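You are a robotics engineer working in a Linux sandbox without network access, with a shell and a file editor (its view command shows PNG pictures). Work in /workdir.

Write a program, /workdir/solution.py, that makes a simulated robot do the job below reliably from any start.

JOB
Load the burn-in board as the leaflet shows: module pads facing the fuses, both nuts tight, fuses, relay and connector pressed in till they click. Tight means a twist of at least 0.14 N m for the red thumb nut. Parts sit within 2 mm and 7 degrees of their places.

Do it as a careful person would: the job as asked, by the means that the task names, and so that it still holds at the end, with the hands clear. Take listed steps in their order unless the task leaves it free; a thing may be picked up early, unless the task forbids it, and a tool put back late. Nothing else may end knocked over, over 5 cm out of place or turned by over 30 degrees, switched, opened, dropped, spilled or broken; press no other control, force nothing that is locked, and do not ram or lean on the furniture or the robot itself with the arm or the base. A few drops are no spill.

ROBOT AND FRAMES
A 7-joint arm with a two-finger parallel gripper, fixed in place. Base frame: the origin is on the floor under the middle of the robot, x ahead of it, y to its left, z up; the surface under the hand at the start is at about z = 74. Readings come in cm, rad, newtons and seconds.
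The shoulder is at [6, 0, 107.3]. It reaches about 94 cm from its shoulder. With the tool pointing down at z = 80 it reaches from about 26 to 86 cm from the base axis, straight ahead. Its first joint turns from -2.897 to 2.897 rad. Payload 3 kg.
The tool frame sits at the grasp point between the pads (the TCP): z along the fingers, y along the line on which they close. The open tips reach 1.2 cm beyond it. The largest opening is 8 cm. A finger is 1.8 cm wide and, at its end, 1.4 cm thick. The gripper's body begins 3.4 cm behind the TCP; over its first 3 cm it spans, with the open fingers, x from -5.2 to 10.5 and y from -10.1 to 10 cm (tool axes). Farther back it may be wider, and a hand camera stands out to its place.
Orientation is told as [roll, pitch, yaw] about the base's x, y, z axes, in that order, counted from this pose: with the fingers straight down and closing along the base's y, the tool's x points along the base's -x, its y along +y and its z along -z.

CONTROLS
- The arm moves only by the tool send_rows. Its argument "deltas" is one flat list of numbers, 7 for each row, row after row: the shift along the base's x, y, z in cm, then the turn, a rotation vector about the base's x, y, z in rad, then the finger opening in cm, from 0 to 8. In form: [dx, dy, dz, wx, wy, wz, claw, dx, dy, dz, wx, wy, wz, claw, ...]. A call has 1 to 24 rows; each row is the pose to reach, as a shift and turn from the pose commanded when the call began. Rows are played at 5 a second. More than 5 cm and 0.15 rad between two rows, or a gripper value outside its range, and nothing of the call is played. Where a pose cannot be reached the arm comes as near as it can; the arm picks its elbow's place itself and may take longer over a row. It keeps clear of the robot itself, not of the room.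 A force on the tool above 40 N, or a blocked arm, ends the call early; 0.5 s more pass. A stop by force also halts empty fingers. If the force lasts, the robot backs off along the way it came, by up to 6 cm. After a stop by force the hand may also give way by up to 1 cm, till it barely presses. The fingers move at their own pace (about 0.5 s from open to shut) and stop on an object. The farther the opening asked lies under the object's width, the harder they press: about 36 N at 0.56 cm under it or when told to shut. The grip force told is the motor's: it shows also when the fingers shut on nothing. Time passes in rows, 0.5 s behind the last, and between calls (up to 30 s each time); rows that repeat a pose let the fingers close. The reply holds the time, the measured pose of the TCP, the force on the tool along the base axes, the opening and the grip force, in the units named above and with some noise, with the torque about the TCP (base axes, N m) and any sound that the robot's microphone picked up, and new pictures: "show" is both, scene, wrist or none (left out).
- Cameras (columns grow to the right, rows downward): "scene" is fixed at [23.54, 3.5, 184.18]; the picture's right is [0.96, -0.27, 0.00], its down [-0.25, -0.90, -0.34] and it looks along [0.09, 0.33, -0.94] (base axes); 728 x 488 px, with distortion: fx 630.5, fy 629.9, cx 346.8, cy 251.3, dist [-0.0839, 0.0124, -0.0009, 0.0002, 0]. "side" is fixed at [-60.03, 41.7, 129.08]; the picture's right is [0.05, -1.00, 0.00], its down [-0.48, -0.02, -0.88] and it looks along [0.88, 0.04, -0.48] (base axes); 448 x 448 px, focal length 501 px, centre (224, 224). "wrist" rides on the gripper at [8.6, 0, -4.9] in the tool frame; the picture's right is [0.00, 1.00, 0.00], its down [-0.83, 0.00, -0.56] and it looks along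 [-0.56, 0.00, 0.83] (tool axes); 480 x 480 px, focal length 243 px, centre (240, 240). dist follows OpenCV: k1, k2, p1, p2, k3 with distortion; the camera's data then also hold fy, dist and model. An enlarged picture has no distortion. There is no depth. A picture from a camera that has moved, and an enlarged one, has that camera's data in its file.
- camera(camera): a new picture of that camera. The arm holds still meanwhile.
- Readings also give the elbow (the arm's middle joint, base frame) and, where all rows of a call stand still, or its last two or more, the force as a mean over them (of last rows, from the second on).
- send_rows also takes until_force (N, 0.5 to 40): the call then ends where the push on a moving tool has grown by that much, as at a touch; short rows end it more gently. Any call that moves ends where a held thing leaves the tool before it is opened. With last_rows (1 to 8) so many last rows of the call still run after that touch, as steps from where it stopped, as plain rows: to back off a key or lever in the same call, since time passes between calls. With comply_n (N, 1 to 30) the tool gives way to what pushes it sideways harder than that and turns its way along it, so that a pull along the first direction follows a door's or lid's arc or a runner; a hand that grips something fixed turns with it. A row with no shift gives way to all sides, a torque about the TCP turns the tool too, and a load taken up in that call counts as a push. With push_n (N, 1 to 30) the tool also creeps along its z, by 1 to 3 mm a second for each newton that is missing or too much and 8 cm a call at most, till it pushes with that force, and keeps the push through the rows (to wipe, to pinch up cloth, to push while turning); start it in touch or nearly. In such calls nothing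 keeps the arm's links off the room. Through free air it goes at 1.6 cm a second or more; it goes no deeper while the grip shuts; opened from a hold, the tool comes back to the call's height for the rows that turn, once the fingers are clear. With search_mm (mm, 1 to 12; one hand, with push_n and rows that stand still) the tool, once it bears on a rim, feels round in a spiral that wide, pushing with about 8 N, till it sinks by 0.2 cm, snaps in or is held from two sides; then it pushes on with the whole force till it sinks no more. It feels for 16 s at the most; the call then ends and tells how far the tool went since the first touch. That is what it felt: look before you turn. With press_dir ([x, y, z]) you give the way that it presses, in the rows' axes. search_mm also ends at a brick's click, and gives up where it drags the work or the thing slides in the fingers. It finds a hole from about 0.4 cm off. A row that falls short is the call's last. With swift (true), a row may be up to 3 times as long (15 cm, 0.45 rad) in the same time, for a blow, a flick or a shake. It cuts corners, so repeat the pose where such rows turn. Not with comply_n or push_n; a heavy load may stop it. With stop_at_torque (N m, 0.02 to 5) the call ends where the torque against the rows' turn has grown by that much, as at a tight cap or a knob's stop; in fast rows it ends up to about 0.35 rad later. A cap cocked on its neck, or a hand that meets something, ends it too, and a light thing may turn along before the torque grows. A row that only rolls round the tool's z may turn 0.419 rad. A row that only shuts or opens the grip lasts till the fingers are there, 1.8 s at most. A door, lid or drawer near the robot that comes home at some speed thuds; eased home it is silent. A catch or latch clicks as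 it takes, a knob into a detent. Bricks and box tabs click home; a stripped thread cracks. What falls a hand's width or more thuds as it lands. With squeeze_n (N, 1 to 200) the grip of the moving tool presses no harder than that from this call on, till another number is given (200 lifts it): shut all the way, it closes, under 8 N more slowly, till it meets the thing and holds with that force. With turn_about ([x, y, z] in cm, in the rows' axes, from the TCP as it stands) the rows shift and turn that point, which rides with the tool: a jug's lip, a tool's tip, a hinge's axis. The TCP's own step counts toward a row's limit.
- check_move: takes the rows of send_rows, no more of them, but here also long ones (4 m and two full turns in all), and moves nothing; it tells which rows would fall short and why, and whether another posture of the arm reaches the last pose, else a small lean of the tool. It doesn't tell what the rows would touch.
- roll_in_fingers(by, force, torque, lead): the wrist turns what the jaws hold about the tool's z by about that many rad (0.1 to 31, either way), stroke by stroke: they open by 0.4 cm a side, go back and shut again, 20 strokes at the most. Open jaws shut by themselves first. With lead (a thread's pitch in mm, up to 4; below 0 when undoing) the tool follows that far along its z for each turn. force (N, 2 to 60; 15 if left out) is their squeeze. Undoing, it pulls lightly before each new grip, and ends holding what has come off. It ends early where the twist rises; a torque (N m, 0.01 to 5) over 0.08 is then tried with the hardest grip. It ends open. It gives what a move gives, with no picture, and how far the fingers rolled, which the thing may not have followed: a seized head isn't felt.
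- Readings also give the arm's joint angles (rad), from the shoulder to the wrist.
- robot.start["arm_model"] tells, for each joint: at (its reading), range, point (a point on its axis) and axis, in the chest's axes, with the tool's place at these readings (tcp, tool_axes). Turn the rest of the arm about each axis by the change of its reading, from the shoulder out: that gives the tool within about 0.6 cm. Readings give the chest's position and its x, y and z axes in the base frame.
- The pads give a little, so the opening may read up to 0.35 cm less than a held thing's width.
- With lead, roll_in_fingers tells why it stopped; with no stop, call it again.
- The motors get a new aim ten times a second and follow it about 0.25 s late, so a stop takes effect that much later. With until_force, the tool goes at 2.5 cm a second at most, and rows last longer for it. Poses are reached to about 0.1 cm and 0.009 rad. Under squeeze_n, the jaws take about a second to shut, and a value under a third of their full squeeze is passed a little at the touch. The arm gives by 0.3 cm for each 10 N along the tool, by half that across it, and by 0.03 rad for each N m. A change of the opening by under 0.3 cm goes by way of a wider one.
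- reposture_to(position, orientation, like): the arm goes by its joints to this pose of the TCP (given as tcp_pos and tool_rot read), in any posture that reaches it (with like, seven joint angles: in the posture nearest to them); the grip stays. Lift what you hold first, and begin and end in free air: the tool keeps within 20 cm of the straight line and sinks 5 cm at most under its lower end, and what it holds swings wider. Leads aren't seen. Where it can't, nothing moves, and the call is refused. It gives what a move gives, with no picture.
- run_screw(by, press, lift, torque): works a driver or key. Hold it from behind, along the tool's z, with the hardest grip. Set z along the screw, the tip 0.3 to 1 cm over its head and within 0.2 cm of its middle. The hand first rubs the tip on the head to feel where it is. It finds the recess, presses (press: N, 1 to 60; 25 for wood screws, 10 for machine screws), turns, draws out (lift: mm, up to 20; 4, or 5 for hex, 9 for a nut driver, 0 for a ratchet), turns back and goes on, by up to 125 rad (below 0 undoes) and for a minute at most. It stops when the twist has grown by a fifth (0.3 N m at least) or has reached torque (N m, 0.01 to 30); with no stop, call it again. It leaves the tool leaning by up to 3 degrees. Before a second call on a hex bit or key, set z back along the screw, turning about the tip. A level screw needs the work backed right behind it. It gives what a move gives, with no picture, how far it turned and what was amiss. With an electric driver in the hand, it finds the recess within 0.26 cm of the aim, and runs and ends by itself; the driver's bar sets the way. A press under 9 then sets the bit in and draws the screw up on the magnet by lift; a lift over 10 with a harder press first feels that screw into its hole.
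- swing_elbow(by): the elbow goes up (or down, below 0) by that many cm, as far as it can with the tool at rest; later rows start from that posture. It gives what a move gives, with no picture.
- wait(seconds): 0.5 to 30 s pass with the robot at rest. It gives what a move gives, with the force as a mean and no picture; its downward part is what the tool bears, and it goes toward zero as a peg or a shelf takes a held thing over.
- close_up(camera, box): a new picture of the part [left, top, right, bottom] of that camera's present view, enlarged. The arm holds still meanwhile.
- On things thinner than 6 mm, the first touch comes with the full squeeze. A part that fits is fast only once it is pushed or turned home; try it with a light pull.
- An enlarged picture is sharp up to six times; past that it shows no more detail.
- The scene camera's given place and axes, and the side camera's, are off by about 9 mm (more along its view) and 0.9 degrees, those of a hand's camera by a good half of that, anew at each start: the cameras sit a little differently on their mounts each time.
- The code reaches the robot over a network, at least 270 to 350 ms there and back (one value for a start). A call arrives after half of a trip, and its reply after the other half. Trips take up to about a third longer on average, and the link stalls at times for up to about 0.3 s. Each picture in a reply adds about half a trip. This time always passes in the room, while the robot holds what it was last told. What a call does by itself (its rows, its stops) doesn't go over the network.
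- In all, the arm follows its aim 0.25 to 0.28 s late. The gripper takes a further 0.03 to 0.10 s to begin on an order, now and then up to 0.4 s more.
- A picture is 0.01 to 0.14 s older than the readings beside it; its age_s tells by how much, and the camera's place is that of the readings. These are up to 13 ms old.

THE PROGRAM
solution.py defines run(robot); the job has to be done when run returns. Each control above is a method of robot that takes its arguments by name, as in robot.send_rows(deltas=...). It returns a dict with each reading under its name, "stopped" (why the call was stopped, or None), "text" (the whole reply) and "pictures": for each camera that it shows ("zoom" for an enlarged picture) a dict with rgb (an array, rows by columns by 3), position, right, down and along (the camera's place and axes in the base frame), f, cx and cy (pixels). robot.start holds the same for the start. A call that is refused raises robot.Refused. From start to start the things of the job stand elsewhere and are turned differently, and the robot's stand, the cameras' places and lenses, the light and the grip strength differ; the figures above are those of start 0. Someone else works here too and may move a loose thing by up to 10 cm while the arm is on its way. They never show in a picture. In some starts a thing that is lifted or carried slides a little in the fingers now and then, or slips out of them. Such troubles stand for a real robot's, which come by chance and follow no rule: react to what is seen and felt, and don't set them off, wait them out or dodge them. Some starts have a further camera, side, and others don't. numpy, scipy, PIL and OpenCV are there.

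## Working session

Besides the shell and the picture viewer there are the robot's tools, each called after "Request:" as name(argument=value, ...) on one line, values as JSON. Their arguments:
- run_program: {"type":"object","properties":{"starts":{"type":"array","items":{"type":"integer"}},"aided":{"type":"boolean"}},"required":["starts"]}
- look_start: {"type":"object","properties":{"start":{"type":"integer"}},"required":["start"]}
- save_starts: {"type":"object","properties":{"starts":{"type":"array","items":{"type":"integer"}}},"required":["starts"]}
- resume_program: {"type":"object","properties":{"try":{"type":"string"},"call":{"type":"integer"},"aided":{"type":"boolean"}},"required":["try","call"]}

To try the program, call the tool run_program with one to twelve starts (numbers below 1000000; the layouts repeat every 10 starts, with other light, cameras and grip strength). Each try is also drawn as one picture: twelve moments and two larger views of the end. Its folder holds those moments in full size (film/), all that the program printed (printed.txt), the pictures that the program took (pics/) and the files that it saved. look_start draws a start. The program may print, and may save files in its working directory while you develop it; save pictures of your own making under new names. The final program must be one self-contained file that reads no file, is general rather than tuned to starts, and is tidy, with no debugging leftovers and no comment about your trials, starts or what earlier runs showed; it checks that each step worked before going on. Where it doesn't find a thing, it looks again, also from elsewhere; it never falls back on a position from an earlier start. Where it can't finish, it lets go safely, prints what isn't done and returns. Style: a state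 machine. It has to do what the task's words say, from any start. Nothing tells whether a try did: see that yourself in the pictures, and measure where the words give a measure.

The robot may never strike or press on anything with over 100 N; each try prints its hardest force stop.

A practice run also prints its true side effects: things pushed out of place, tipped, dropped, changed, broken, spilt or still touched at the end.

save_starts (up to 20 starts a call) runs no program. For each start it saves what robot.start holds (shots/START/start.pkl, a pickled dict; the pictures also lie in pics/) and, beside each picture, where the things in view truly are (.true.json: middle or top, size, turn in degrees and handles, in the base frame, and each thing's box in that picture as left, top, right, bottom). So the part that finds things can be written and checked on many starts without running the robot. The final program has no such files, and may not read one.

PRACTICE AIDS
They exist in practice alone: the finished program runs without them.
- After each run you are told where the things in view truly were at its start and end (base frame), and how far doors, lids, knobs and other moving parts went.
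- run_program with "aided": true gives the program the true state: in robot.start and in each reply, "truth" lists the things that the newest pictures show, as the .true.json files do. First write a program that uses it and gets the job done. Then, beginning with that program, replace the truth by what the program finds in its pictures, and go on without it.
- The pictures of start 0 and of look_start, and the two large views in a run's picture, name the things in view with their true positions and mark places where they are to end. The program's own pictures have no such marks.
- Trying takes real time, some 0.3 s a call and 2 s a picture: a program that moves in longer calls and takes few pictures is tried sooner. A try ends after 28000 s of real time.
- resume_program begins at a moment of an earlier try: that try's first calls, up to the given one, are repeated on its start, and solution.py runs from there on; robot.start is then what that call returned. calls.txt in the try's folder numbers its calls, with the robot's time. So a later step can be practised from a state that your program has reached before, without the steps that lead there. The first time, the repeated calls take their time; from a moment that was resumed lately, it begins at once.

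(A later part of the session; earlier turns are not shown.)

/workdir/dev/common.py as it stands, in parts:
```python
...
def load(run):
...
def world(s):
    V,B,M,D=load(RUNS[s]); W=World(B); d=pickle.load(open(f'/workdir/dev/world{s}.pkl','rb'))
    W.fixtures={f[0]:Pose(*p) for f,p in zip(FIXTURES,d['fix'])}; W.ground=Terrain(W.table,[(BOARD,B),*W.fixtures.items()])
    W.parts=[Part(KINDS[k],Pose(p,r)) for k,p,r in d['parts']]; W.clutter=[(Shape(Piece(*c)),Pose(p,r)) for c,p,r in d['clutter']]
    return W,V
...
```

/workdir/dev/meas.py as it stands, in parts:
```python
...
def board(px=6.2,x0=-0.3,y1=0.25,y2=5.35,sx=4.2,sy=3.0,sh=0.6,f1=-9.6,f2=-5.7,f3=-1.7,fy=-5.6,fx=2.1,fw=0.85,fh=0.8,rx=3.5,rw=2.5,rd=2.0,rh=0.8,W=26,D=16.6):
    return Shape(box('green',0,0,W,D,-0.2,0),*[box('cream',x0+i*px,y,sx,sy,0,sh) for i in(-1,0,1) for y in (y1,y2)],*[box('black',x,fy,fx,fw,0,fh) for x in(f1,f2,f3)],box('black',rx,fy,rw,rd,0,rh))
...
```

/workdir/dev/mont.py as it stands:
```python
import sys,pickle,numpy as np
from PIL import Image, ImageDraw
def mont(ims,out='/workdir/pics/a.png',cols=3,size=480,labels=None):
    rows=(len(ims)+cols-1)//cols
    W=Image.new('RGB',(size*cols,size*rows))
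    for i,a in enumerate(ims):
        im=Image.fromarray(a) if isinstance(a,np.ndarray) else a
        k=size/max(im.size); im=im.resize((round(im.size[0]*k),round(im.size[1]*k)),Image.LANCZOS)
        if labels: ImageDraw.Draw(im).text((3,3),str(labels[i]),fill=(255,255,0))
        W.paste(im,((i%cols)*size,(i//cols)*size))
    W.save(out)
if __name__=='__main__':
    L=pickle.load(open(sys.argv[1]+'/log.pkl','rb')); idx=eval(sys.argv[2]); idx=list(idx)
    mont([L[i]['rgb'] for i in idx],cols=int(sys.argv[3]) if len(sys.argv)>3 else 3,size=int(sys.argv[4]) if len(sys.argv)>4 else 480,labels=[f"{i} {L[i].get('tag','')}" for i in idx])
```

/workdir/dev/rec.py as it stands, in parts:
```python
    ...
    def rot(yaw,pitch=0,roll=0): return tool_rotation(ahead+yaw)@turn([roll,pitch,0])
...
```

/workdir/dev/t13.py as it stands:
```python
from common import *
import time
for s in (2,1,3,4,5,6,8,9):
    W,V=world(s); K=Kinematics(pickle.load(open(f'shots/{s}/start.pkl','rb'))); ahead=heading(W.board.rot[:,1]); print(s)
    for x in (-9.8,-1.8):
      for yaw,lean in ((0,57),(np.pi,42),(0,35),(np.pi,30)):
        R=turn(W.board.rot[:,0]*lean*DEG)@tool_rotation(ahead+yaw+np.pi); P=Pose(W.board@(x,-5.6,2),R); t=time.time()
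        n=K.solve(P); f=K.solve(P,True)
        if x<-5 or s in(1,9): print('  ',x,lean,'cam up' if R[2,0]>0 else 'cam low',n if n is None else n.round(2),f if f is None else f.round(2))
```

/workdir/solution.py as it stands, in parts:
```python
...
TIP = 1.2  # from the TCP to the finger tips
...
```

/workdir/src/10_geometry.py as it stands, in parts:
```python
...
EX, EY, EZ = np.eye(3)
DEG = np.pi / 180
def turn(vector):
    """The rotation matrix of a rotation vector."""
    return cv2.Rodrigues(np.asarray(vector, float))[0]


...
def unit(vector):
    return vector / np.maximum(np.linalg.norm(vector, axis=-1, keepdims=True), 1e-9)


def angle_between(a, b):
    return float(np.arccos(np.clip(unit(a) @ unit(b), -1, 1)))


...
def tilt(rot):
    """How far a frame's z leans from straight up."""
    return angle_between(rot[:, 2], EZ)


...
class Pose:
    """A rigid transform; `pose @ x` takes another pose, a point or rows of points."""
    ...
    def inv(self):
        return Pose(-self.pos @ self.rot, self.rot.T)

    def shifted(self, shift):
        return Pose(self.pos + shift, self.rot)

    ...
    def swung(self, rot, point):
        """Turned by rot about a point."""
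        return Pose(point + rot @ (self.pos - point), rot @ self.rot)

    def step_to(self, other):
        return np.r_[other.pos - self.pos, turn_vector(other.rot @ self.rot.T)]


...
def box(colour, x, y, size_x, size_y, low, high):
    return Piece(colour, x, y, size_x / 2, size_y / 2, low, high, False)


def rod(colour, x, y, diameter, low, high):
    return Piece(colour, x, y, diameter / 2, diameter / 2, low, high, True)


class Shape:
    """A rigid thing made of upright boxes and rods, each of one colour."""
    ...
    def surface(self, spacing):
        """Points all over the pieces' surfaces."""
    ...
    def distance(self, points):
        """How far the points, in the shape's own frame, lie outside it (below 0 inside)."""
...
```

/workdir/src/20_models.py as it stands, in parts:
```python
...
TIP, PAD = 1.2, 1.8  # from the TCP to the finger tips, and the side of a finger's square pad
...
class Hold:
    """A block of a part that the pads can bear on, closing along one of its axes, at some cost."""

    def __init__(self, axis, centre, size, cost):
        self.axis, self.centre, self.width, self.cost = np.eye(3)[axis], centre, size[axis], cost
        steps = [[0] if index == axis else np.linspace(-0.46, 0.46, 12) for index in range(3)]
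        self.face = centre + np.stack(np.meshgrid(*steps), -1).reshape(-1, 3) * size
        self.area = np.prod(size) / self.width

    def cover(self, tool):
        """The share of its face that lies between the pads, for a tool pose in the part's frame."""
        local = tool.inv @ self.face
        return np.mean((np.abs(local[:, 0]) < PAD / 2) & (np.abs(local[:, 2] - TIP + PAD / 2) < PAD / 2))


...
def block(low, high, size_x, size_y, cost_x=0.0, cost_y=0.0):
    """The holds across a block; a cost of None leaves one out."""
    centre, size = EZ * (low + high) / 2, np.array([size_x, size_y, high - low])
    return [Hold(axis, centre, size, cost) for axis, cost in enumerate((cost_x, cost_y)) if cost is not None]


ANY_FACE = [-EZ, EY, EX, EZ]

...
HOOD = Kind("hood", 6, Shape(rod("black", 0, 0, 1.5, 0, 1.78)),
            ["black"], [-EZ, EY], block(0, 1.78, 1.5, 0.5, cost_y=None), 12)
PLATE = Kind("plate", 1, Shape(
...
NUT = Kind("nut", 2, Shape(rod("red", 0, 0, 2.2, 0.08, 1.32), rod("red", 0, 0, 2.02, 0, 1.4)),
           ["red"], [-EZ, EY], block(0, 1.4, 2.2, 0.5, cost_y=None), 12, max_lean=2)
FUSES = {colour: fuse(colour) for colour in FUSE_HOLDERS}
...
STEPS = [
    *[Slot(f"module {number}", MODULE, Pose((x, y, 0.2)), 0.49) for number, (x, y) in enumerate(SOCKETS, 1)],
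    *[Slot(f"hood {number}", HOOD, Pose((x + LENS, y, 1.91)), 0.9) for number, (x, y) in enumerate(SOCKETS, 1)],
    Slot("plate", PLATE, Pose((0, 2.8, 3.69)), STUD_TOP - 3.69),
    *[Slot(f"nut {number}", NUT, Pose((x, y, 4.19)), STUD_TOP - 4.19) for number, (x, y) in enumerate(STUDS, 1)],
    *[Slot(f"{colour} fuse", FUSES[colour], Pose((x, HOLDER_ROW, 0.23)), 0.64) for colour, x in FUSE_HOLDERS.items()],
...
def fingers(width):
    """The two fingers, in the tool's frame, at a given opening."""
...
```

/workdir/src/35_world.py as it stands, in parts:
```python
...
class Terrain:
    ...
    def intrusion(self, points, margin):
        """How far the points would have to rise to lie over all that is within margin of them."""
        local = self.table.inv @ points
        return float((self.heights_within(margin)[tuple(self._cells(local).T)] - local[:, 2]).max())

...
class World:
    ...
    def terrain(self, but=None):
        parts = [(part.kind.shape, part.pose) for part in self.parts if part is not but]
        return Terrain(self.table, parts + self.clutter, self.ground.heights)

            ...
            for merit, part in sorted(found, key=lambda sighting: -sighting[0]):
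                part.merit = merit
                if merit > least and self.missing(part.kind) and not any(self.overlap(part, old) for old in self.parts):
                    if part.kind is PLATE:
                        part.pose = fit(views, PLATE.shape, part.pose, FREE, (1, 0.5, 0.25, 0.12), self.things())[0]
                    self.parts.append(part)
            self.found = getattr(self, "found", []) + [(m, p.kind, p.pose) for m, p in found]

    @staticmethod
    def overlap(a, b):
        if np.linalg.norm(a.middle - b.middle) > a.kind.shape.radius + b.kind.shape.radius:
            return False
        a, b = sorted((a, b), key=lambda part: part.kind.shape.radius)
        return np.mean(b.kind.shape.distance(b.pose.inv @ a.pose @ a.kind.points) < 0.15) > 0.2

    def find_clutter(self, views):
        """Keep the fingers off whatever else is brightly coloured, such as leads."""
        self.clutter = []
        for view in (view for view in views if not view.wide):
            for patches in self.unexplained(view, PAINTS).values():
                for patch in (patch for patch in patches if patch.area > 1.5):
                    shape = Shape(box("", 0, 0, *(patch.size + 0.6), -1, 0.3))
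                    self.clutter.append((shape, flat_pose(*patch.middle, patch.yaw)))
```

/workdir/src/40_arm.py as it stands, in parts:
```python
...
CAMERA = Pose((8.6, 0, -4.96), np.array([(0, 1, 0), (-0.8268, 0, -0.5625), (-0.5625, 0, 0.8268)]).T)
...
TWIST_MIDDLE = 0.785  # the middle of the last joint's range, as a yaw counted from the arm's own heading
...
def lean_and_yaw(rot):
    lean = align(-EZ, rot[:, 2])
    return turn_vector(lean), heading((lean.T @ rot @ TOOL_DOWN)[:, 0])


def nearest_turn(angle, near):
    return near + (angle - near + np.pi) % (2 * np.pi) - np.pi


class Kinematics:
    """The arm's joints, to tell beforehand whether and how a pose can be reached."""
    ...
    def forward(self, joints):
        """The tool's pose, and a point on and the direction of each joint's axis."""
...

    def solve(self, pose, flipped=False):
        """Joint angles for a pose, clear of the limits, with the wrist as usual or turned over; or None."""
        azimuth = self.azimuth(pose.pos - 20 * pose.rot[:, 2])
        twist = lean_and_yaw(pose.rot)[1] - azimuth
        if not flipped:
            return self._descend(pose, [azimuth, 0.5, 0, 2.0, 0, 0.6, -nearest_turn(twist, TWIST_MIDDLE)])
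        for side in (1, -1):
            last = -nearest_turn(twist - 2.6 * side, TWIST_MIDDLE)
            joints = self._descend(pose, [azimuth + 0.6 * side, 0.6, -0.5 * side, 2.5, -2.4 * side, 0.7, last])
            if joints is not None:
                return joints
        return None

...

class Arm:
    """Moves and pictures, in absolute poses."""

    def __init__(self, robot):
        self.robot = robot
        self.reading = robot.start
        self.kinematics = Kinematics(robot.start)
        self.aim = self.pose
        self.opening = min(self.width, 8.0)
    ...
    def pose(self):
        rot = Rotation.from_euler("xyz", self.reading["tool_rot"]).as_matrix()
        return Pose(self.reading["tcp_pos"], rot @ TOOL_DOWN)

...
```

```bash
cd /workdir; python3 - <<'E'
p='src/40_arm.py'; s=open(p).read()
a=s.index("    def solve(self, pose, flipped=False):"); b=s.index("class Arm:")
s=s[:a]+'''    @staticmethod
    def flipped(joints):
        return abs(joints[4]) > np.pi / 2

    def solve(self, pose, flipped=False):
        """Joint angles for a pose, clear of the limits, with the wrist as usual or turned over; or None."""
        azimuth = self.azimuth(pose.pos - 20 * pose.rot[:, 2])
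        twist = lean_and_yaw(pose.rot)[1] - azimuth
        seeds = [[azimuth, 0.5, 0, 2.0, 0, 0.6, -nearest_turn(twist, TWIST_MIDDLE)]]
        if flipped:
            seeds = [[azimuth + 0.7 * side, 0.6, -0.7 * side, 2.5, -2.3 * side, 0.7,
                      -nearest_turn(twist - 2.4 * side, TWIST_MIDDLE)] for side in (1, -1)]
        found = [self._descend(pose, seed) for seed in seeds]
        found = [joints for joints in found if joints is not None and self.flipped(joints) == flipped]
        return min(found, key=lambda joints: abs(joints[4]), default=None)

    def _descend(self, pose, joints):
        low, high = self.limits[:, 0] + 0.1, self.limits[:, 1] - 0.1
        joints = np.clip(joints, low, high)
        weight = np.array([1, 1, 1, 30, 30, 30])
        for _ in range(25):
            tool, points, axes = self.forward(joints)
            error = tool.step_to(pose) * weight
            if np.linalg.norm(error) < 0.05:
                return joints
            ease = np.array([1, 1, 0.3, 1, 1, 1, 1]) * np.where((joints <= low) | (joints >= high), 0.05, 1)
            slopes = np.c_[np.cross(axes, tool.pos - points), axes].T * weight[:, None] * ease
            step = ease * (slopes.T @ np.linalg.solve(slopes @ slopes.T + 2 * np.eye(6), error))
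            joints = np.clip(joints + step / max(1, np.abs(step).max() / 0.4), low, high)
        return None


'''+s[b:]
open(p,'w').write(s)
E
sed -i 's/(2,1,3,4,5,6,8,9)/(2,1,5,8)/; s/if x<-5 or s in(1,9): //' dev/t13.py; python3 dev/t13.py
```

```text
2
   -9.8 57 cam up None [ 2.15  0.62 -0.68  2.43 -2.47  0.59  0.2 ]
   -9.8 42 cam low None [ 2.01  0.59 -0.66  2.31 -2.58  0.26 -2.96]
   -9.8 35 cam up None [ 1.93  0.59 -0.62  2.24 -2.64  0.1   0.18]
   -9.8 30 cam low [ 2.24  0.84 -0.98  2.54 -0.69 -0.48  1.51] [ 1.83  0.59 -0.56  2.19 -2.59  0.   -3.06]
   -1.8 57 cam up None [ 1.99  0.55 -0.67  2.56 -2.7   0.71  0.29]
   -1.8 42 cam low None [ 2.57  1.07 -1.01  2.45  2.76  0.4  -1.51]
   -1.8 35 cam up None [ 2.25  0.76 -0.86  2.38  2.76  0.24  1.28]
   -1.8 30 cam low None [ 1.47  0.47 -0.35  2.32 -2.76  0.12 -3.12]
1
   -9.8 57 cam up None [ 1.45  0.51 -0.69  2.67 -2.48  0.73  0.25]
   -9.8 42 cam low None [ 1.29  0.44 -0.68  2.58 -2.62  0.41 -2.94]
   -9.8 35 cam up None [ 1.23  0.45 -0.66  2.51 -2.7   0.24  0.23]
   -9.8 30 cam low None [ 1.62  0.68 -0.83  2.45  2.76  0.13 -1.77]
   -1.8 57 cam up None [ 1.23  0.45 -0.67  2.8  -2.72  0.87  0.31]
   -1.8 42 cam low None [ 2.14  1.32 -0.98  2.72  2.76  0.61 -1.13]
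   -1.8 35 cam up None [ 1.76  0.83 -1.01  2.65  2.76  0.41  1.44]
   -1.8 30 cam low None [ 1.5   0.62 -0.89  2.59  2.76  0.28 -1.95]
5
   -9.8 57 cam up None [ 2.01  0.8  -0.66  2.06 -2.42  0.4   0.12]
   -9.8 42 cam low None [ 1.88  0.79 -0.64  1.92 -2.44  0.05 -3.11]
   -9.8 35 cam up None [ 1.82  0.82 -0.64  1.85 -2.33 -0.11 -0.11]
   -9.8 30 cam low [ 1.73  0.74 -0.6   2.06 -1.38 -0.12  1.98] [ 1.83  0.87 -0.7   1.79 -2.23 -0.26 -3.33]
   -1.8 57 cam up None [ 1.9   0.72 -0.65  2.19 -2.68  0.5   0.27]
   -1.8 42 cam low None [ 2.15  0.96 -0.83  2.05  2.75  0.17 -1.76]
   -1.8 35 cam up [ 1.8   0.78 -0.65  2.38 -0.21 -0.44 -2.29] [ 1.58  0.69 -0.45  1.96 -2.73  0.01  0.1 ]
   -1.8 30 cam low [ 1.7   0.71 -0.58  2.36 -0.33 -0.32  0.88] [ 1.51  0.7  -0.44  1.92 -2.54 -0.1  -3.28]
8
   -9.8 57 cam up None [ 1.94  0.54 -0.66  2.58 -2.76  0.74  0.31]
   -9.8 42 cam low None [ 2.55  1.08 -1.02  2.49  2.76  0.45 -1.52]
   -9.8 35 cam up None [ 2.22  0.74 -0.87  2.41  2.76  0.27  1.23]
   -9.8 30 cam low None [ 1.32  0.44 -0.26  2.35 -2.76  0.14 -3.2 ]
   -1.8 57 cam up None None
   -1.8 42 cam low None [ 2.42  1.08 -1.05  2.59  2.76  0.65 -1.66]
   -1.8 35 cam up None [ 0.28  0.43  0.49  2.49 -2.76  0.37 -0.51]
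   -1.8 30 cam low None [ 1.65  0.51 -0.6   2.42  2.76  0.22 -2.35]
```

```bash
cd /workdir; python3 - <<'E'
p='src/40_arm.py'; s=open(p).read()
s=s.replace('''            seeds = [[azimuth + 0.7 * side, 0.6, -0.7 * side, 2.5, -2.3 * side, 0.7,
                      -nearest_turn(twist - 2.4 * side, TWIST_MIDDLE)] for side in (1, -1)]''','''            seeds = [[azimuth + 1.2 * swing, 0.9 * abs(swing), -swing, 2.5, -2.3 * np.sign(swing), 0.7,
                      -nearest_turn(twist - 2.4 * np.sign(swing), TWIST_MIDDLE)] for swing in (0.7, -0.7, 1.1, -1.1)]''')
s=s.replace("key=lambda joints: abs(joints[4]), default=None)","key=lambda joints: max(abs(joints[4]), 2.55) + 0.1 * abs(joints[2]), default=None)")
open(p,'w').write(s)
E
python3 dev/t13.py | grep -v " 3[05] "
cat > src/45_plan.py <<'E'


# ------------------------------------------------------------------------------------ planning

PLAY = 0.7  # how much wider than a part the fingers open
HAND = np.concatenate([
    Shape(box("", 0, 0, 4.0, 20.4, -5.0, -3.4), box("", 0, 0, 6.4, 20.6, -10, -5.0), box("", -4.4, 0, 2.4, 7, -8.4, -4.5),
          box("", 6, 0, 7, 3, -10, -8), rod("", 0, 0, 10, -26, -10)).surface(1.0),
    CAMERA @ Shape(box("", 0, 0.58, 2.5, 2.75, -3.6, -0.9)).surface(0.7)])
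JOINT = unit(Shape(box("", 0, 0, 2, 2, -1, 1)).surface(0.5)) * 7

# Ways to bear on a hold: the room kept round the fingers, their shift along the tool's x, and a cost.
STANCES = [(margin, shift, extra + 0.6 * abs(shift))
           for margin, extra in ((0.35, 0), (0.15, 1)) for shift in (0, 0.3, -0.3, 0.6, -0.6, 0.9, -0.9)]

# The tool's pose in the part's frame, what it bears on, where the part is to go, and how the arm gets there.
Move = namedtuple("Move", "grasp hold target flipped cost")


@lru_cache(maxsize=None)
def finger_points(*widths):
    return np.concatenate([fingers(width).surface(0.3) for width in widths])


@lru_cache(maxsize=None)
def approaches(kind):
    """All the holds and tool orientations, in the part's frame, that a kind of part can be taken with."""
    holds, rots = [], []
    for hold in kind.holds:
        first = np.roll(hold.axis, 1)
        for spin in kind.spins if kind.round else (Pose(), Pose(rot=turn(first * np.pi))):
            for angle in np.arange(0, 360, 3) * DEG:
                holds.append(hold)
                rots.append(spin.rot @ turn(hold.axis * angle) @ np.c_[first, hold.axis, np.cross(first, hold.axis)])
    return holds, np.array(rots)


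def pad_depth(hold, rot, shift):
    """The tool's pose with the middle of its pads on the middle of a hold."""
    return Pose(hold.centre + rot @ (shift, 0, PAD / 2 - TIP), rot)


class Planner:
    """Chooses grasps, viewpoints and routes that the arm reaches and that touch nothing."""

    def __init__(self, kinematics, terrain):
        self.kinematics, self.terrain = kinematics, terrain
        self.solved = {}

    def joints(self, tool, flipped=False):
        """The joint angles that reach a tool pose with the wrist clear of everything, or None."""
        key = (*np.round(tool.pos / 1.5), *np.round(tool.rot[:, 1:].ravel() * 30), flipped)
        if key not in self.solved:
            joints = self.kinematics.solve(tool, flipped)
            if joints is not None and self.terrain.intrusion(JOINT + self.kinematics.forward(joints)[1][4], 2) > 0:
                joints = None
            self.solved[key] = joints
        return self.solved[key]

    def headroom(self, tool, cargo=(), margin=2):
        """How far the hand, at any opening, and what it carries stay over the things below."""
        points = np.concatenate([HAND, finger_points(0, 3, 6, 8)[::3], np.reshape(cargo, (-1, 3))])
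        return -self.terrain.intrusion(tool @ points, margin)

    def vantage(self, point, poses):
        """The first of some poses that is free and in reach, swung about a point as far as needed."""
        outward = unit(np.cross(point - self.kinematics.shoulder, EZ))
        for yaw in (0, 0.7, -0.7, 1.5, -1.5, 2.3, -2.3, np.pi):
            for lean in (0, 10, 20, 30, 42):
                for pose in poses:
                    pose = pose.swung(turn(outward * lean * DEG) @ turn(EZ * yaw), point)
                    if self.headroom(pose, margin=0.8) > 1.5 and self.joints(pose) is not None:
                        return pose
        return None

    def backed_off(self, kind, hold, grasp, pose, margin):
        """A grasp drawn back along the pads till the hand is clear with the part at a pose, or None."""
        tool = pose @ grasp
        lift = max(self.terrain.intrusion(tool @ finger_points(hold.width, hold.width + PLAY), margin) + kind.clearance,
                   self.terrain.intrusion(tool @ HAND, 0.8) + 0.4, 0)
        if lift > 2 * PAD:
            return None
        up = pose.rot[2] - grasp.rot[:, 1] * (pose.rot[2] @ grasp.rot[:, 1])
        grasp = grasp.shifted(up * lift / (up @ up))
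        return grasp if self.weakness(kind, hold, grasp) < np.inf else None

    @staticmethod
    def weakness(kind, hold, grasp):
        """A cost for the pads bearing on too little of the part."""
        if kind.round:
            return np.inf if hold.cover(Pose(grasp.pos, grasp.rot)) < 0.55 else 0
        area = hold.cover(grasp) * hold.area
        return np.inf if area < 0.08 else max(0.35 / area - 0.5, 0)
E
```

```text
2
   -9.8 57 cam up None [ 2.16  0.63 -0.69  2.43 -2.47  0.59  0.21]
   -9.8 42 cam low None [ 2.03  0.59 -0.67  2.31 -2.6   0.25 -2.94]
   -1.8 57 cam up None [ 2.    0.56 -0.68  2.56 -2.7   0.71  0.3 ]
   -1.8 42 cam low None [ 1.63  0.44 -0.44  2.45 -2.76  0.4  -3.04]
1
   -9.8 57 cam up None [ 1.46  0.52 -0.71  2.67 -2.48  0.73  0.26]
   -9.8 42 cam low None [ 1.31  0.45 -0.69  2.57 -2.63  0.4  -2.93]
   -1.8 57 cam up None [ 1.25  0.46 -0.69  2.79 -2.72  0.87  0.32]
   -1.8 42 cam low None [ 2.14  1.32 -0.98  2.72  2.76  0.61 -1.13]
5
   -9.8 57 cam up None [ 2.02  0.8  -0.68  2.06 -2.43  0.39  0.13]
   -9.8 42 cam low None [ 1.89  0.8  -0.65  1.91 -2.46  0.04 -3.07]
   -1.8 57 cam up None [ 1.91  0.73 -0.66  2.19 -2.68  0.5   0.28]
   -1.8 42 cam low None [ 1.69  0.69 -0.53  2.04 -2.76  0.16 -2.94]
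8
   -9.8 57 cam up None [ 1.96  0.55 -0.68  2.58 -2.76  0.74  0.32]
   -9.8 42 cam low None [ 1.32  0.39 -0.22  2.48 -2.76  0.45 -3.18]
   -1.8 57 cam up None None
   -1.8 42 cam low None [ 2.42  1.08 -1.05  2.59  2.76  0.65 -1.66]
```

```bash
cd /workdir; python3 - <<'E'
p='src/20_models.py'; s=open(p).read()
s=s.replace('''    def __init__(self, axis, centre, size, cost):
        self.axis, self.centre, self.width, self.cost = np.eye(3)[axis], centre, size[axis], cost
        steps = [[0] if index == axis else np.linspace(-0.46, 0.46, 12) for index in range(3)]
        self.face = centre + np.stack(np.meshgrid(*steps), -1).reshape(-1, 3) * size
''','''    def __init__(self, axis, centre, size, cost=0.0, yaw=0.0):
        axes = turn(EZ * yaw).T
        self.axis, self.across, self.centre, self.width, self.cost = axes[axis], axes[axis - 1], centre, size[axis], cost
        steps = [[0] if index == axis else np.linspace(-0.46, 0.46, 12) for index in range(3)]
        self.face = centre + np.stack(np.meshgrid(*steps), -1).reshape(-1, 3) * size @ axes
''')
s=s.replace('''ANY_FACE =''','''def barrel(diameter, height):
    """The holds across a cylinder."""
    return [Hold(0, EZ * height / 2, np.array([diameter, 0.5, height]), yaw=yaw) for yaw in np.arange(0, 180, 30) * DEG]


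ANY_FACE =''')
s=s.replace("block(0, 1.78, 1.5, 0.5, cost_y=None)","barrel(1.5, 1.78)").replace("block(0, 1.4, 2.2, 0.5, cost_y=None)","barrel(2.2, 1.4)")
open(p,'w').write(s)
E
cat > src/45_plan.py <<'E'


# ------------------------------------------------------------------------------------ planning

PLAY = 0.7  # how much wider than a part the fingers open
MAX_LEAN = 62 * DEG
HAND = np.concatenate([
    Shape(box("", 0, 0, 4.0, 20.4, -5.0, -3.4), box("", 0, 0, 6.4, 20.6, -10, -5.0), box("", -4.4, 0, 2.4, 7, -8.4, -4.5),
          box("", 6, 0, 7, 3, -10, -8), rod("", 0, 0, 10, -26, -10)).surface(1.0),
    CAMERA @ Shape(box("", 0, 0.58, 2.5, 2.75, -3.6, -0.9)).surface(0.7)])
WRIST = unit(Shape(box("", 0, 0, 2, 2, -1, 1)).surface(0.5)) * 7

# Ways to bear on a hold: the room kept round the fingers, their shift along the tool's x, and a cost.
STANCES = [(margin, shift, extra + 0.6 * abs(shift))
           for margin, extra in ((0.35, 0), (0.15, 1)) for shift in (0, 0.3, -0.3, 0.6, -0.6, 0.9, -0.9)]

# The tool's pose in the part's frame, what it bears on, where the part is to go, and the wrist's posture there.
Move = namedtuple("Move", "grasp hold target flipped cost")


@lru_cache(maxsize=None)
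def finger_points(*widths):
    return np.concatenate([fingers(width).surface(0.3) for width in widths])


@lru_cache(maxsize=None)
def approaches(kind):
    """All the holds and tool orientations, in the part's frame, that a kind of part can be taken with."""
    pairs = [(hold, turn(hold.axis * angle) @ np.c_[hold.across, closing, np.cross(hold.across, closing)])
             for hold in kind.holds for closing in (hold.axis, -hold.axis) for angle in np.arange(0, 360, 3) * DEG]
    return [hold for hold, _ in pairs], np.array([rot for _, rot in pairs])


def weakness(kind, hold, grasp):
    """A cost for the pads bearing on too little of the part."""
    cover = hold.cover(grasp)
    if kind.round:
        return np.inf if cover < 0.55 else 0
    return np.inf if cover * hold.area < 0.08 else max(0.35 / (cover * hold.area) - 0.5, 0)


class Planner:
    """Chooses grasps, viewpoints and routes that the arm reaches and that touch nothing."""

    def __init__(self, kinematics, terrain):
        self.kinematics, self.terrain = kinematics, terrain
        self.solved = {}

    def joints(self, tool, flipped=False):
        """The joint angles that reach a tool pose with the wrist clear of everything, or None."""
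        key = (*np.round(tool.pos / 1.5), *np.round(tool.rot[:, 1:].ravel() * 30), flipped)
        if key not in self.solved:
            joints = self.kinematics.solve(tool, flipped)
            if joints is not None and self.terrain.intrusion(WRIST + self.kinematics.forward(joints)[1][4], 2) > 0:
                joints = None
            self.solved[key] = joints
        return self.solved[key]

    def headroom(self, tool, margin, cargo=()):
        """How far the hand, at any opening, and what it carries stay over the things below."""
        points = np.concatenate([HAND, finger_points(0, 3, 6, 8)[::3], np.reshape(cargo, (-1, 3))])
        return -self.terrain.intrusion(tool @ points, margin)

    def vantage(self, point, poses):
        """The first of some poses that is free and in reach, swung about a point as far as needed."""
        outward = unit(np.cross(point - self.kinematics.shoulder, EZ))
        for yaw in (0, 0.7, -0.7, 1.5, -1.5, 2.3, -2.3, np.pi):
            for lean in (0, 10, 20, 30, 42):
                for pose in poses:
                    pose = pose.swung(turn(outward * lean * DEG) @ turn(EZ * yaw), point)
                    if self.headroom(pose, 0.8) > 1.5 and self.joints(pose) is not None:
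                        return pose
        return None

    def backed_off(self, kind, hold, grasp, pose, margin):
        """A grasp drawn up along the pads till the hand is clear with the part at a pose."""
        tool = pose @ grasp
        lift = max(self.terrain.intrusion(tool @ finger_points(hold.width, hold.width + PLAY), margin) + kind.clearance,
                   self.terrain.intrusion(tool @ HAND, 0.8) + 0.4, 0)
        up = pose.rot[2] - grasp.rot[:, 1] * (pose.rot[2] @ grasp.rot[:, 1])
        return grasp.shifted(up * lift / (up @ up))

    def options(self, kind, pose, targets, facing, max_lean):
        """(cost, approach, target, stance) numbers for a move, cheapest first, before any check for room."""
        holds, rots = approaches(kind)
        ups = np.array([target.rot[2] for target, _ in targets])
        homeward = np.array([unit((self.kinematics.shoulder - target.pos) * (1, 1, 0)) @ target.rot for target, _ in targets])
        pick = np.arccos(np.clip(-rots[:, :, 2] @ pose.rot[2], -1, 1))[:, None]
        place = np.arccos(np.clip(-rots[:, :, 2] @ ups.T, -1, 1))
        costs = (np.array([hold.cost for hold in holds]) + 0.15 * (1 - rots[:, :, 0] @ (facing @ pose.rot)))[:, None]
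        costs = costs + pick + 1.3 * place + 0.1 * (1 - rots[:, :, 0] @ homeward.T) + [cost for _, cost in targets]
        costs[(pick > MAX_LEAN) | (place > max_lean)] = np.inf
        costs = costs[..., None] + [stance[2] for stance in STANCES]
        order = np.argsort(costs, axis=None)[:np.isfinite(costs).sum()]
        return zip(costs.flat[order], *np.unravel_index(order, costs.shape))

    def plan(self, kind, pose, targets, facing, install):
        """The best move of a part to one of some (pose, cost) targets, or None.

        `facing` is the direction in which the tool's x had best point at the pick.
        """
        holds, rots = approaches(kind)
        best, picks = None, {}
        for cost, approach, number, stance in self.options(kind, pose, targets, facing,
                                                           kind.max_lean if install else MAX_LEAN):
            limit = best.cost - 0.05 if best else np.inf
            if cost >= limit:
                break
            hold, target = holds[approach], targets[number][0]
            if (approach, stance) not in picks:
                picks[approach, stance] = self.pick(kind, hold, rots[approach], pose, *STANCES[stance][:2])
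            grasp, weak = picks[approach, stance]
            if cost + weak >= limit:
                continue
            grasp = self.backed_off(kind, hold, grasp, target, 0.15)
            cost += weakness(kind, hold, grasp)
            for flipped in (False, True) if install and kind.max_lean >= MAX_LEAN else (False,):
                if cost + 2 * flipped < limit and self.joints(target @ grasp, flipped) is not None:
                    if self.backed_off(kind, hold, grasp, pose, 0.15).step_to(grasp)[:3] @ pose.rot[2] > -0.02:
                        best = Move(grasp, hold, target, flipped, cost + 2 * flipped)
                    break
        return best

    def pick(self, kind, hold, rot, pose, margin, shift):
        """The deepest grasp from one direction on a part where it lies, and a cost for its weakness."""
        grasp = self.backed_off(kind, hold, Pose(hold.centre + rot @ (shift, 0, PAD / 2 - TIP), rot), pose, margin)
        weak = weakness(kind, hold, grasp)
        return grasp, weak if weak < np.inf and self.joints(pose @ grasp) is not None else np.inf
E
cat > dev/t14.py <<'E'
from common import *
import time
for s in eval(sys.argv[1]):
    W,V=world(s); K=Kinematics(pickle.load(open(f'shots/{s}/start.pkl','rb'))); print('L',s); out=[]
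    for slot in STEPS:
        c=[p for p in W.parts if p.kind is slot.kind and not p.installed]
        if not c: continue
        p=c[0]; t=time.time(); P=Planner(K,W.terrain(p)); k=p.kind
        m=P.plan(k,p.pose,[(W.board@slot.pose@S,0) for S in k.symmetries],-W.board.rot[:,1],True)
        if m is None: out.append(f"\n   {slot.name}: NONE at {(W.board.inv@p.middle).round(1)} tilt {tilt(p.pose.rot)/DEG:.0f} d {K.distance(p.middle):.0f} t{time.time()-t:.1f}\n")
        else:
            a,b=[angle_between((q@m.grasp).rot[:,2],-EZ)/DEG for q in (p.pose,m.target)]
            out.append(f"{slot.name[:3]} c{m.cost:.1f}"+(f" {a:.0f}/{b:.0f}" if a+b>2 else '')+f" a{m.hold.cover(m.grasp)*m.hold.area:.2f}{' F' if m.flipped else ''} t{time.time()-t:.1f}")
        p.installed=True; p.pose=W.board@slot.pose
    print('  ',' | '.join(out))
E
python3 dev/t14.py "[0,1,2,3,4]" > /tmp/a.txt & python3 dev/t14.py "[5,6,7,8,9]" > /tmp/b.txt; wait; cat /tmp/a.txt /tmp/b.txt
```

```text
L 0
   mod c0.7 12/12 a0.62 t0.3 | mod c1.1 3/3 a0.78 t0.5 | mod c2.9 12/12 a0.16 t1.5 | mod c0.1 a0.82 t0.1 | mod c0.2 a0.82 t0.1 | mod c0.1 a0.82 t0.1 | hoo c0.0 a0.82 t0.3 | hoo c0.0 a0.82 t0.2 | hoo c0.0 a0.52 t0.1 | hoo c0.0 a0.82 t0.1 | hoo c0.0 a0.82 t0.1 | hoo c0.0 a0.82 t0.1 | pla c0.2 a0.96 t0.2 | 
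   nut 1: NONE at [ 0.1 11.8 -0.7] tilt 0 d 62 t0.5
 | nut c0.0 a0.58 t0.1 | 
   purple fuse: NONE at [39.7 -3.1 -0.7] tilt 90 d 53 t0.5
 | 
   orange fuse: NONE at [14.2 12.6 -1.2] tilt 90 d 61 t0.4
 | 
   red fuse: NONE at [ -9.8 -12.8  -1.2] tilt 90 d 42 t0.4
 | rel c0.0 a3.15 t0.1 | con c0.0 a2.17 t0.2
L 1
   mod c0.1 a0.82 t0.1 | mod c0.2 a0.82 t0.1 | mod c0.2 a0.82 t0.1 | mod c0.1 a0.82 t0.1 | mod c0.1 a0.82 t0.1 | mod c0.2 a0.82 t0.1 | hoo c0.0 a0.82 t0.2 | hoo c0.0 a0.82 t0.2 | hoo c0.0 a0.82 t0.1 | hoo c0.0 a0.82 t0.1 | hoo c0.0 a0.52 t0.1 | hoo c0.1 a0.82 t0.1 | pla c0.3 7/0 a0.96 t0.1 | nut c0.0 a0.58 t0.1 | nut c0.0 a0.58 t0.1 | 
   purple fuse: NONE at [45.  -3.4 -1.2] tilt 90 d 54 t0.4
 | 
   orange fuse: NONE at [  7.5 -13.6  -1.2] tilt 90 d 28 t0.3
 | 
   red fuse: NONE at [ 16.  -15.7  -1.2] tilt 90 d 28 t0.8
 | rel c0.5 21/0 a3.12 t0.1 | 
   connector: NONE at [18.6  8.2 -0.2] tilt 90 d 51 t0.3

L 2
   mod c0.6 12/12 a0.62 t0.5 | mod c0.2 a0.82 t0.1 | mod c0.1 a0.82 t0.1 | mod c0.1 a0.82 t0.1 | mod c0.2 a0.82 t0.1 | mod c0.1 a0.82 t0.1 | hoo c0.0 a0.82 t0.1 | hoo c0.0 a0.82 t0.1 | hoo c0.0 a0.82 t0.1 | hoo c0.0 a0.82 t0.1 | hoo c0.0 a0.82 t0.1 | hoo c0.0 a0.82 t0.1 | pla c0.2 a0.96 t0.1 | nut c0.0 a0.58 t0.1 | nut c1.4 a0.58 t0.2 | 
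   purple fuse: NONE at [ 26.2 -12.8  -0.7] tilt 90 d 39 t0.4
 | 
   orange fuse: NONE at [18.3 -8.2 -0.7] tilt 90 d 41 t0.3
 | 
   red fuse: NONE at [  8.5 -17.4  -1.2] tilt 90 d 32 t0.7
 | rel c0.0 a3.15 t0.1 | con c0.1 a2.17 t0.1
L 3
   mod c0.2 a0.82 t0.1 | mod c1.7 6/6 a0.46 t2.4 | mod c0.1 a0.82 t0.1 | mod c0.1 a0.82 t0.1 | mod c0.2 a0.82 t0.1 | mod c0.1 a0.82 t0.1 | hoo c0.0 a0.82 t0.1 | hoo c0.0 a0.82 t0.1 | hoo c0.0 a0.82 t0.1 | hoo c0.0 a0.52 t0.1 | hoo c0.0 a0.82 t0.1 | 
   hood 6: NONE at [-13.4  12.4  -0.7] tilt 90 d 67 t1.5
 | pla c0.1 a0.96 t0.1 | nut c1.4 a0.58 t0.2 | nut c0.0 a0.58 t0.1 | pur c6.3 30/60 a0.13 F t0.4 | 
   orange fuse: NONE at [16.5  0.  -0.7] tilt 90 d 49 t0.3
 | 
   red fuse: NONE at [ 26.9 -14.6  -0.5] tilt 90 d 37 t0.5
 | rel c0.1 a3.15 t0.1 | con c0.1 a2.17 t0.1
L 4
   mod c0.1 a0.82 t0.1 | mod c1.0 3/3 a0.78 t0.2 | mod c1.1 3/3 a0.78 t0.3 | mod c0.2 a0.82 t0.1 | mod c0.2 a0.82 t0.1 | mod c0.2 a0.82 t0.1 | hoo c0.0 a0.82 t0.1 | hoo c0.0 a0.82 t0.1 | hoo c0.0 a0.82 t0.1 | hoo c0.2 a0.82 t0.1 | hoo c0.0 a0.52 t0.1 | 
   hood 6: NONE at [-33.9  -4.6  -0.1] tilt 84 d 60 t1.3
 | pla c0.2 5/0 a0.96 t0.1 | nut c0.0 a0.58 t0.1 | nut c0.0 a0.58 t0.1 | pur c5.4 48/42 a0.19 F t0.4 | ora c7.5 30/60 a0.14 F t0.3 | red c5.5 33/57 a0.21 F t0.6 | rel c0.1 a3.54 t0.1 | con c0.1 3/3 a2.04 t0.1
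L 5
   
   module 1: NONE at [-26.5  16.7  -0.1] tilt 0 d 87 t2.4
 | 
   module 2: NONE at [-44.4  -4.4  -0.1] tilt 0 d 82 t5.2
 | mod c0.2 a0.82 t0.1 | 
   module 4: NONE at [-26.1 -23.1  -0. ] tilt 119 d 56 t0.1
 | 
   module 5: NONE at [-34.3  -7.1  -0.3] tilt 110 d 73 t0.1
 | mod c0.2 a0.82 t0.1 | hoo c0.0 a0.82 t0.3 | hoo c0.0 a0.52 t0.2 | hoo c0.0 a0.82 t0.2 | hoo c0.0 a0.82 t0.2 | 
   hood 5: NONE at [19.6  3.6 -0.1] tilt 86 d 62 t1.7
 | pla c0.2 a0.96 t0.2 | nut c0.0 a0.58 t0.3 | nut c0.4 a0.58 t0.2 | 
   purple fuse: NONE at [ 33.5 -17.4  -1.2] tilt 90 d 44 t0.8
 | ora c6.1 30/60 a0.15 F t0.9 | 
   red fuse: NONE at [16.2 -7.8 -0.7] tilt 90 d 51 t0.5
 | rel c0.1 a3.15 t0.2 | con c0.1 a2.17 t0.2
L 6
   mod c0.2 a0.82 t0.1 | mod c1.1 3/3 a0.78 t0.2 | mod c1.1 3/3 a0.78 t0.2 | mod c0.1 a0.82 t0.1 | mod c0.1 a0.82 t0.1 | mod c0.2 a0.82 t0.1 | hoo c0.0 a0.52 t0.1 | hoo c0.6 15/15 a0.70 t3.3 | hoo c0.0 a0.82 t0.1 | hoo c0.0 a0.67 t0.1 | hoo c0.2 a0.82 t0.1 | hoo c0.0 a0.82 t0.1 | pla c0.1 a0.96 t0.1 | nut c0.4 a0.58 t0.1 | nut c0.0 a0.58 t0.1 | pur c6.2 30/60 a0.13 F t0.4 | ora c6.2 30/60 a0.15 F t0.4 | red c6.8 30/60 a0.17 F t0.5 | rel c0.1 3/3 a3.15 t0.1 | con c0.0 a2.17 t0.1
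L 7
   mod c0.2 a0.82 t0.1 | mod c0.2 a0.82 t0.1 | mod c0.3 a0.82 t0.1 | mod c0.1 a0.82 t0.1 | mod c0.1 a0.82 t0.1 | mod c0.1 a0.82 t0.1 | hoo c0.0 a0.82 t0.1 | hoo c0.0 a0.82 t0.1 | hoo c0.0 a0.82 t0.1 | hoo c0.0 a0.82 t0.1 | hoo c0.0 a0.82 t0.1 | hoo c0.4 a0.82 t0.1 | pla c0.3 5/0 a0.96 t0.1 | nut c0.1 a0.58 t0.1 | nut c0.6 a0.58 t0.5 | 
   purple fuse: NONE at [18.   0.2 -0.7] tilt 90 d 47 t0.3
 | ora c5.4 33/57 a0.21 F t0.5 | red c5.2 51/39 a0.20 F t0.7 | con c0.2 3/3 a2.04 t0.2
L 8
   mod c0.1 a0.82 t0.1 | mod c3.3 3/3 a0.15 t1.2 | mod c1.0 3/3 a0.78 t0.2 | mod c0.1 a0.82 t0.1 | mod c0.1 a0.82 t0.1 | mod c1.4 a0.39 t0.3 | hoo c0.0 a0.82 t0.1 | hoo c0.0 a0.82 t0.1 | hoo c0.0 a0.82 t0.1 | hoo c0.1 a0.82 t0.1 | hoo c0.0 a0.82 t0.1 | hoo c0.0 a0.67 t0.1 | pla c0.2 4/0 a0.96 t0.1 | nut c0.5 a0.58 t0.1 | nut c0.0 a0.58 t0.1 | 
   purple fuse: NONE at [  9.6 -17.   -1.2] tilt 90 d 33 t0.4
 | 
   orange fuse: NONE at [ 42.7 -13.8  -1.2] tilt 90 d 53 t0.5
 | 
   red fuse: NONE at [ 28.8 -11.   -0.7] tilt 90 d 46 t0.6
 | rel c0.1 a2.78 t0.1 | con c0.1 a2.17 t0.1
L 9
   mod c0.1 a0.82 t0.1 | mod c0.1 a0.82 t0.1 | mod c0.1 a0.82 t0.1 | mod c0.2 a0.82 t0.1 | mod c0.2 a0.82 t0.1 | mod c0.2 a0.82 t0.1 | hoo c0.0 a0.52 t0.1 | hoo c0.0 a0.82 t0.1 | hoo c0.0 a0.82 t0.1 | hoo c0.5 12/12 a0.72 t2.1 | hoo c0.5 a0.82 t0.2 | hoo c0.4 3/3 a0.74 t0.2 | pla c0.3 5/0 a0.96 t0.1 | nut c0.0 a0.58 t0.1 | nut c0.0 a0.58 t0.1 | 
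   purple fuse: NONE at [22.3 -9.6 -0.7] tilt 90 d 29 t0.7
 | 
   orange fuse: NONE at [ 36.8 -16.1  -1.2] tilt 90 d 29 t0.3
 | 
   red fuse: NONE at [36.8 -5.8 -0.7] tilt 90 d 38 t0.7
 | rel c0.0 a3.15 t0.1 | con c0.0 a2.17 t0.1
```

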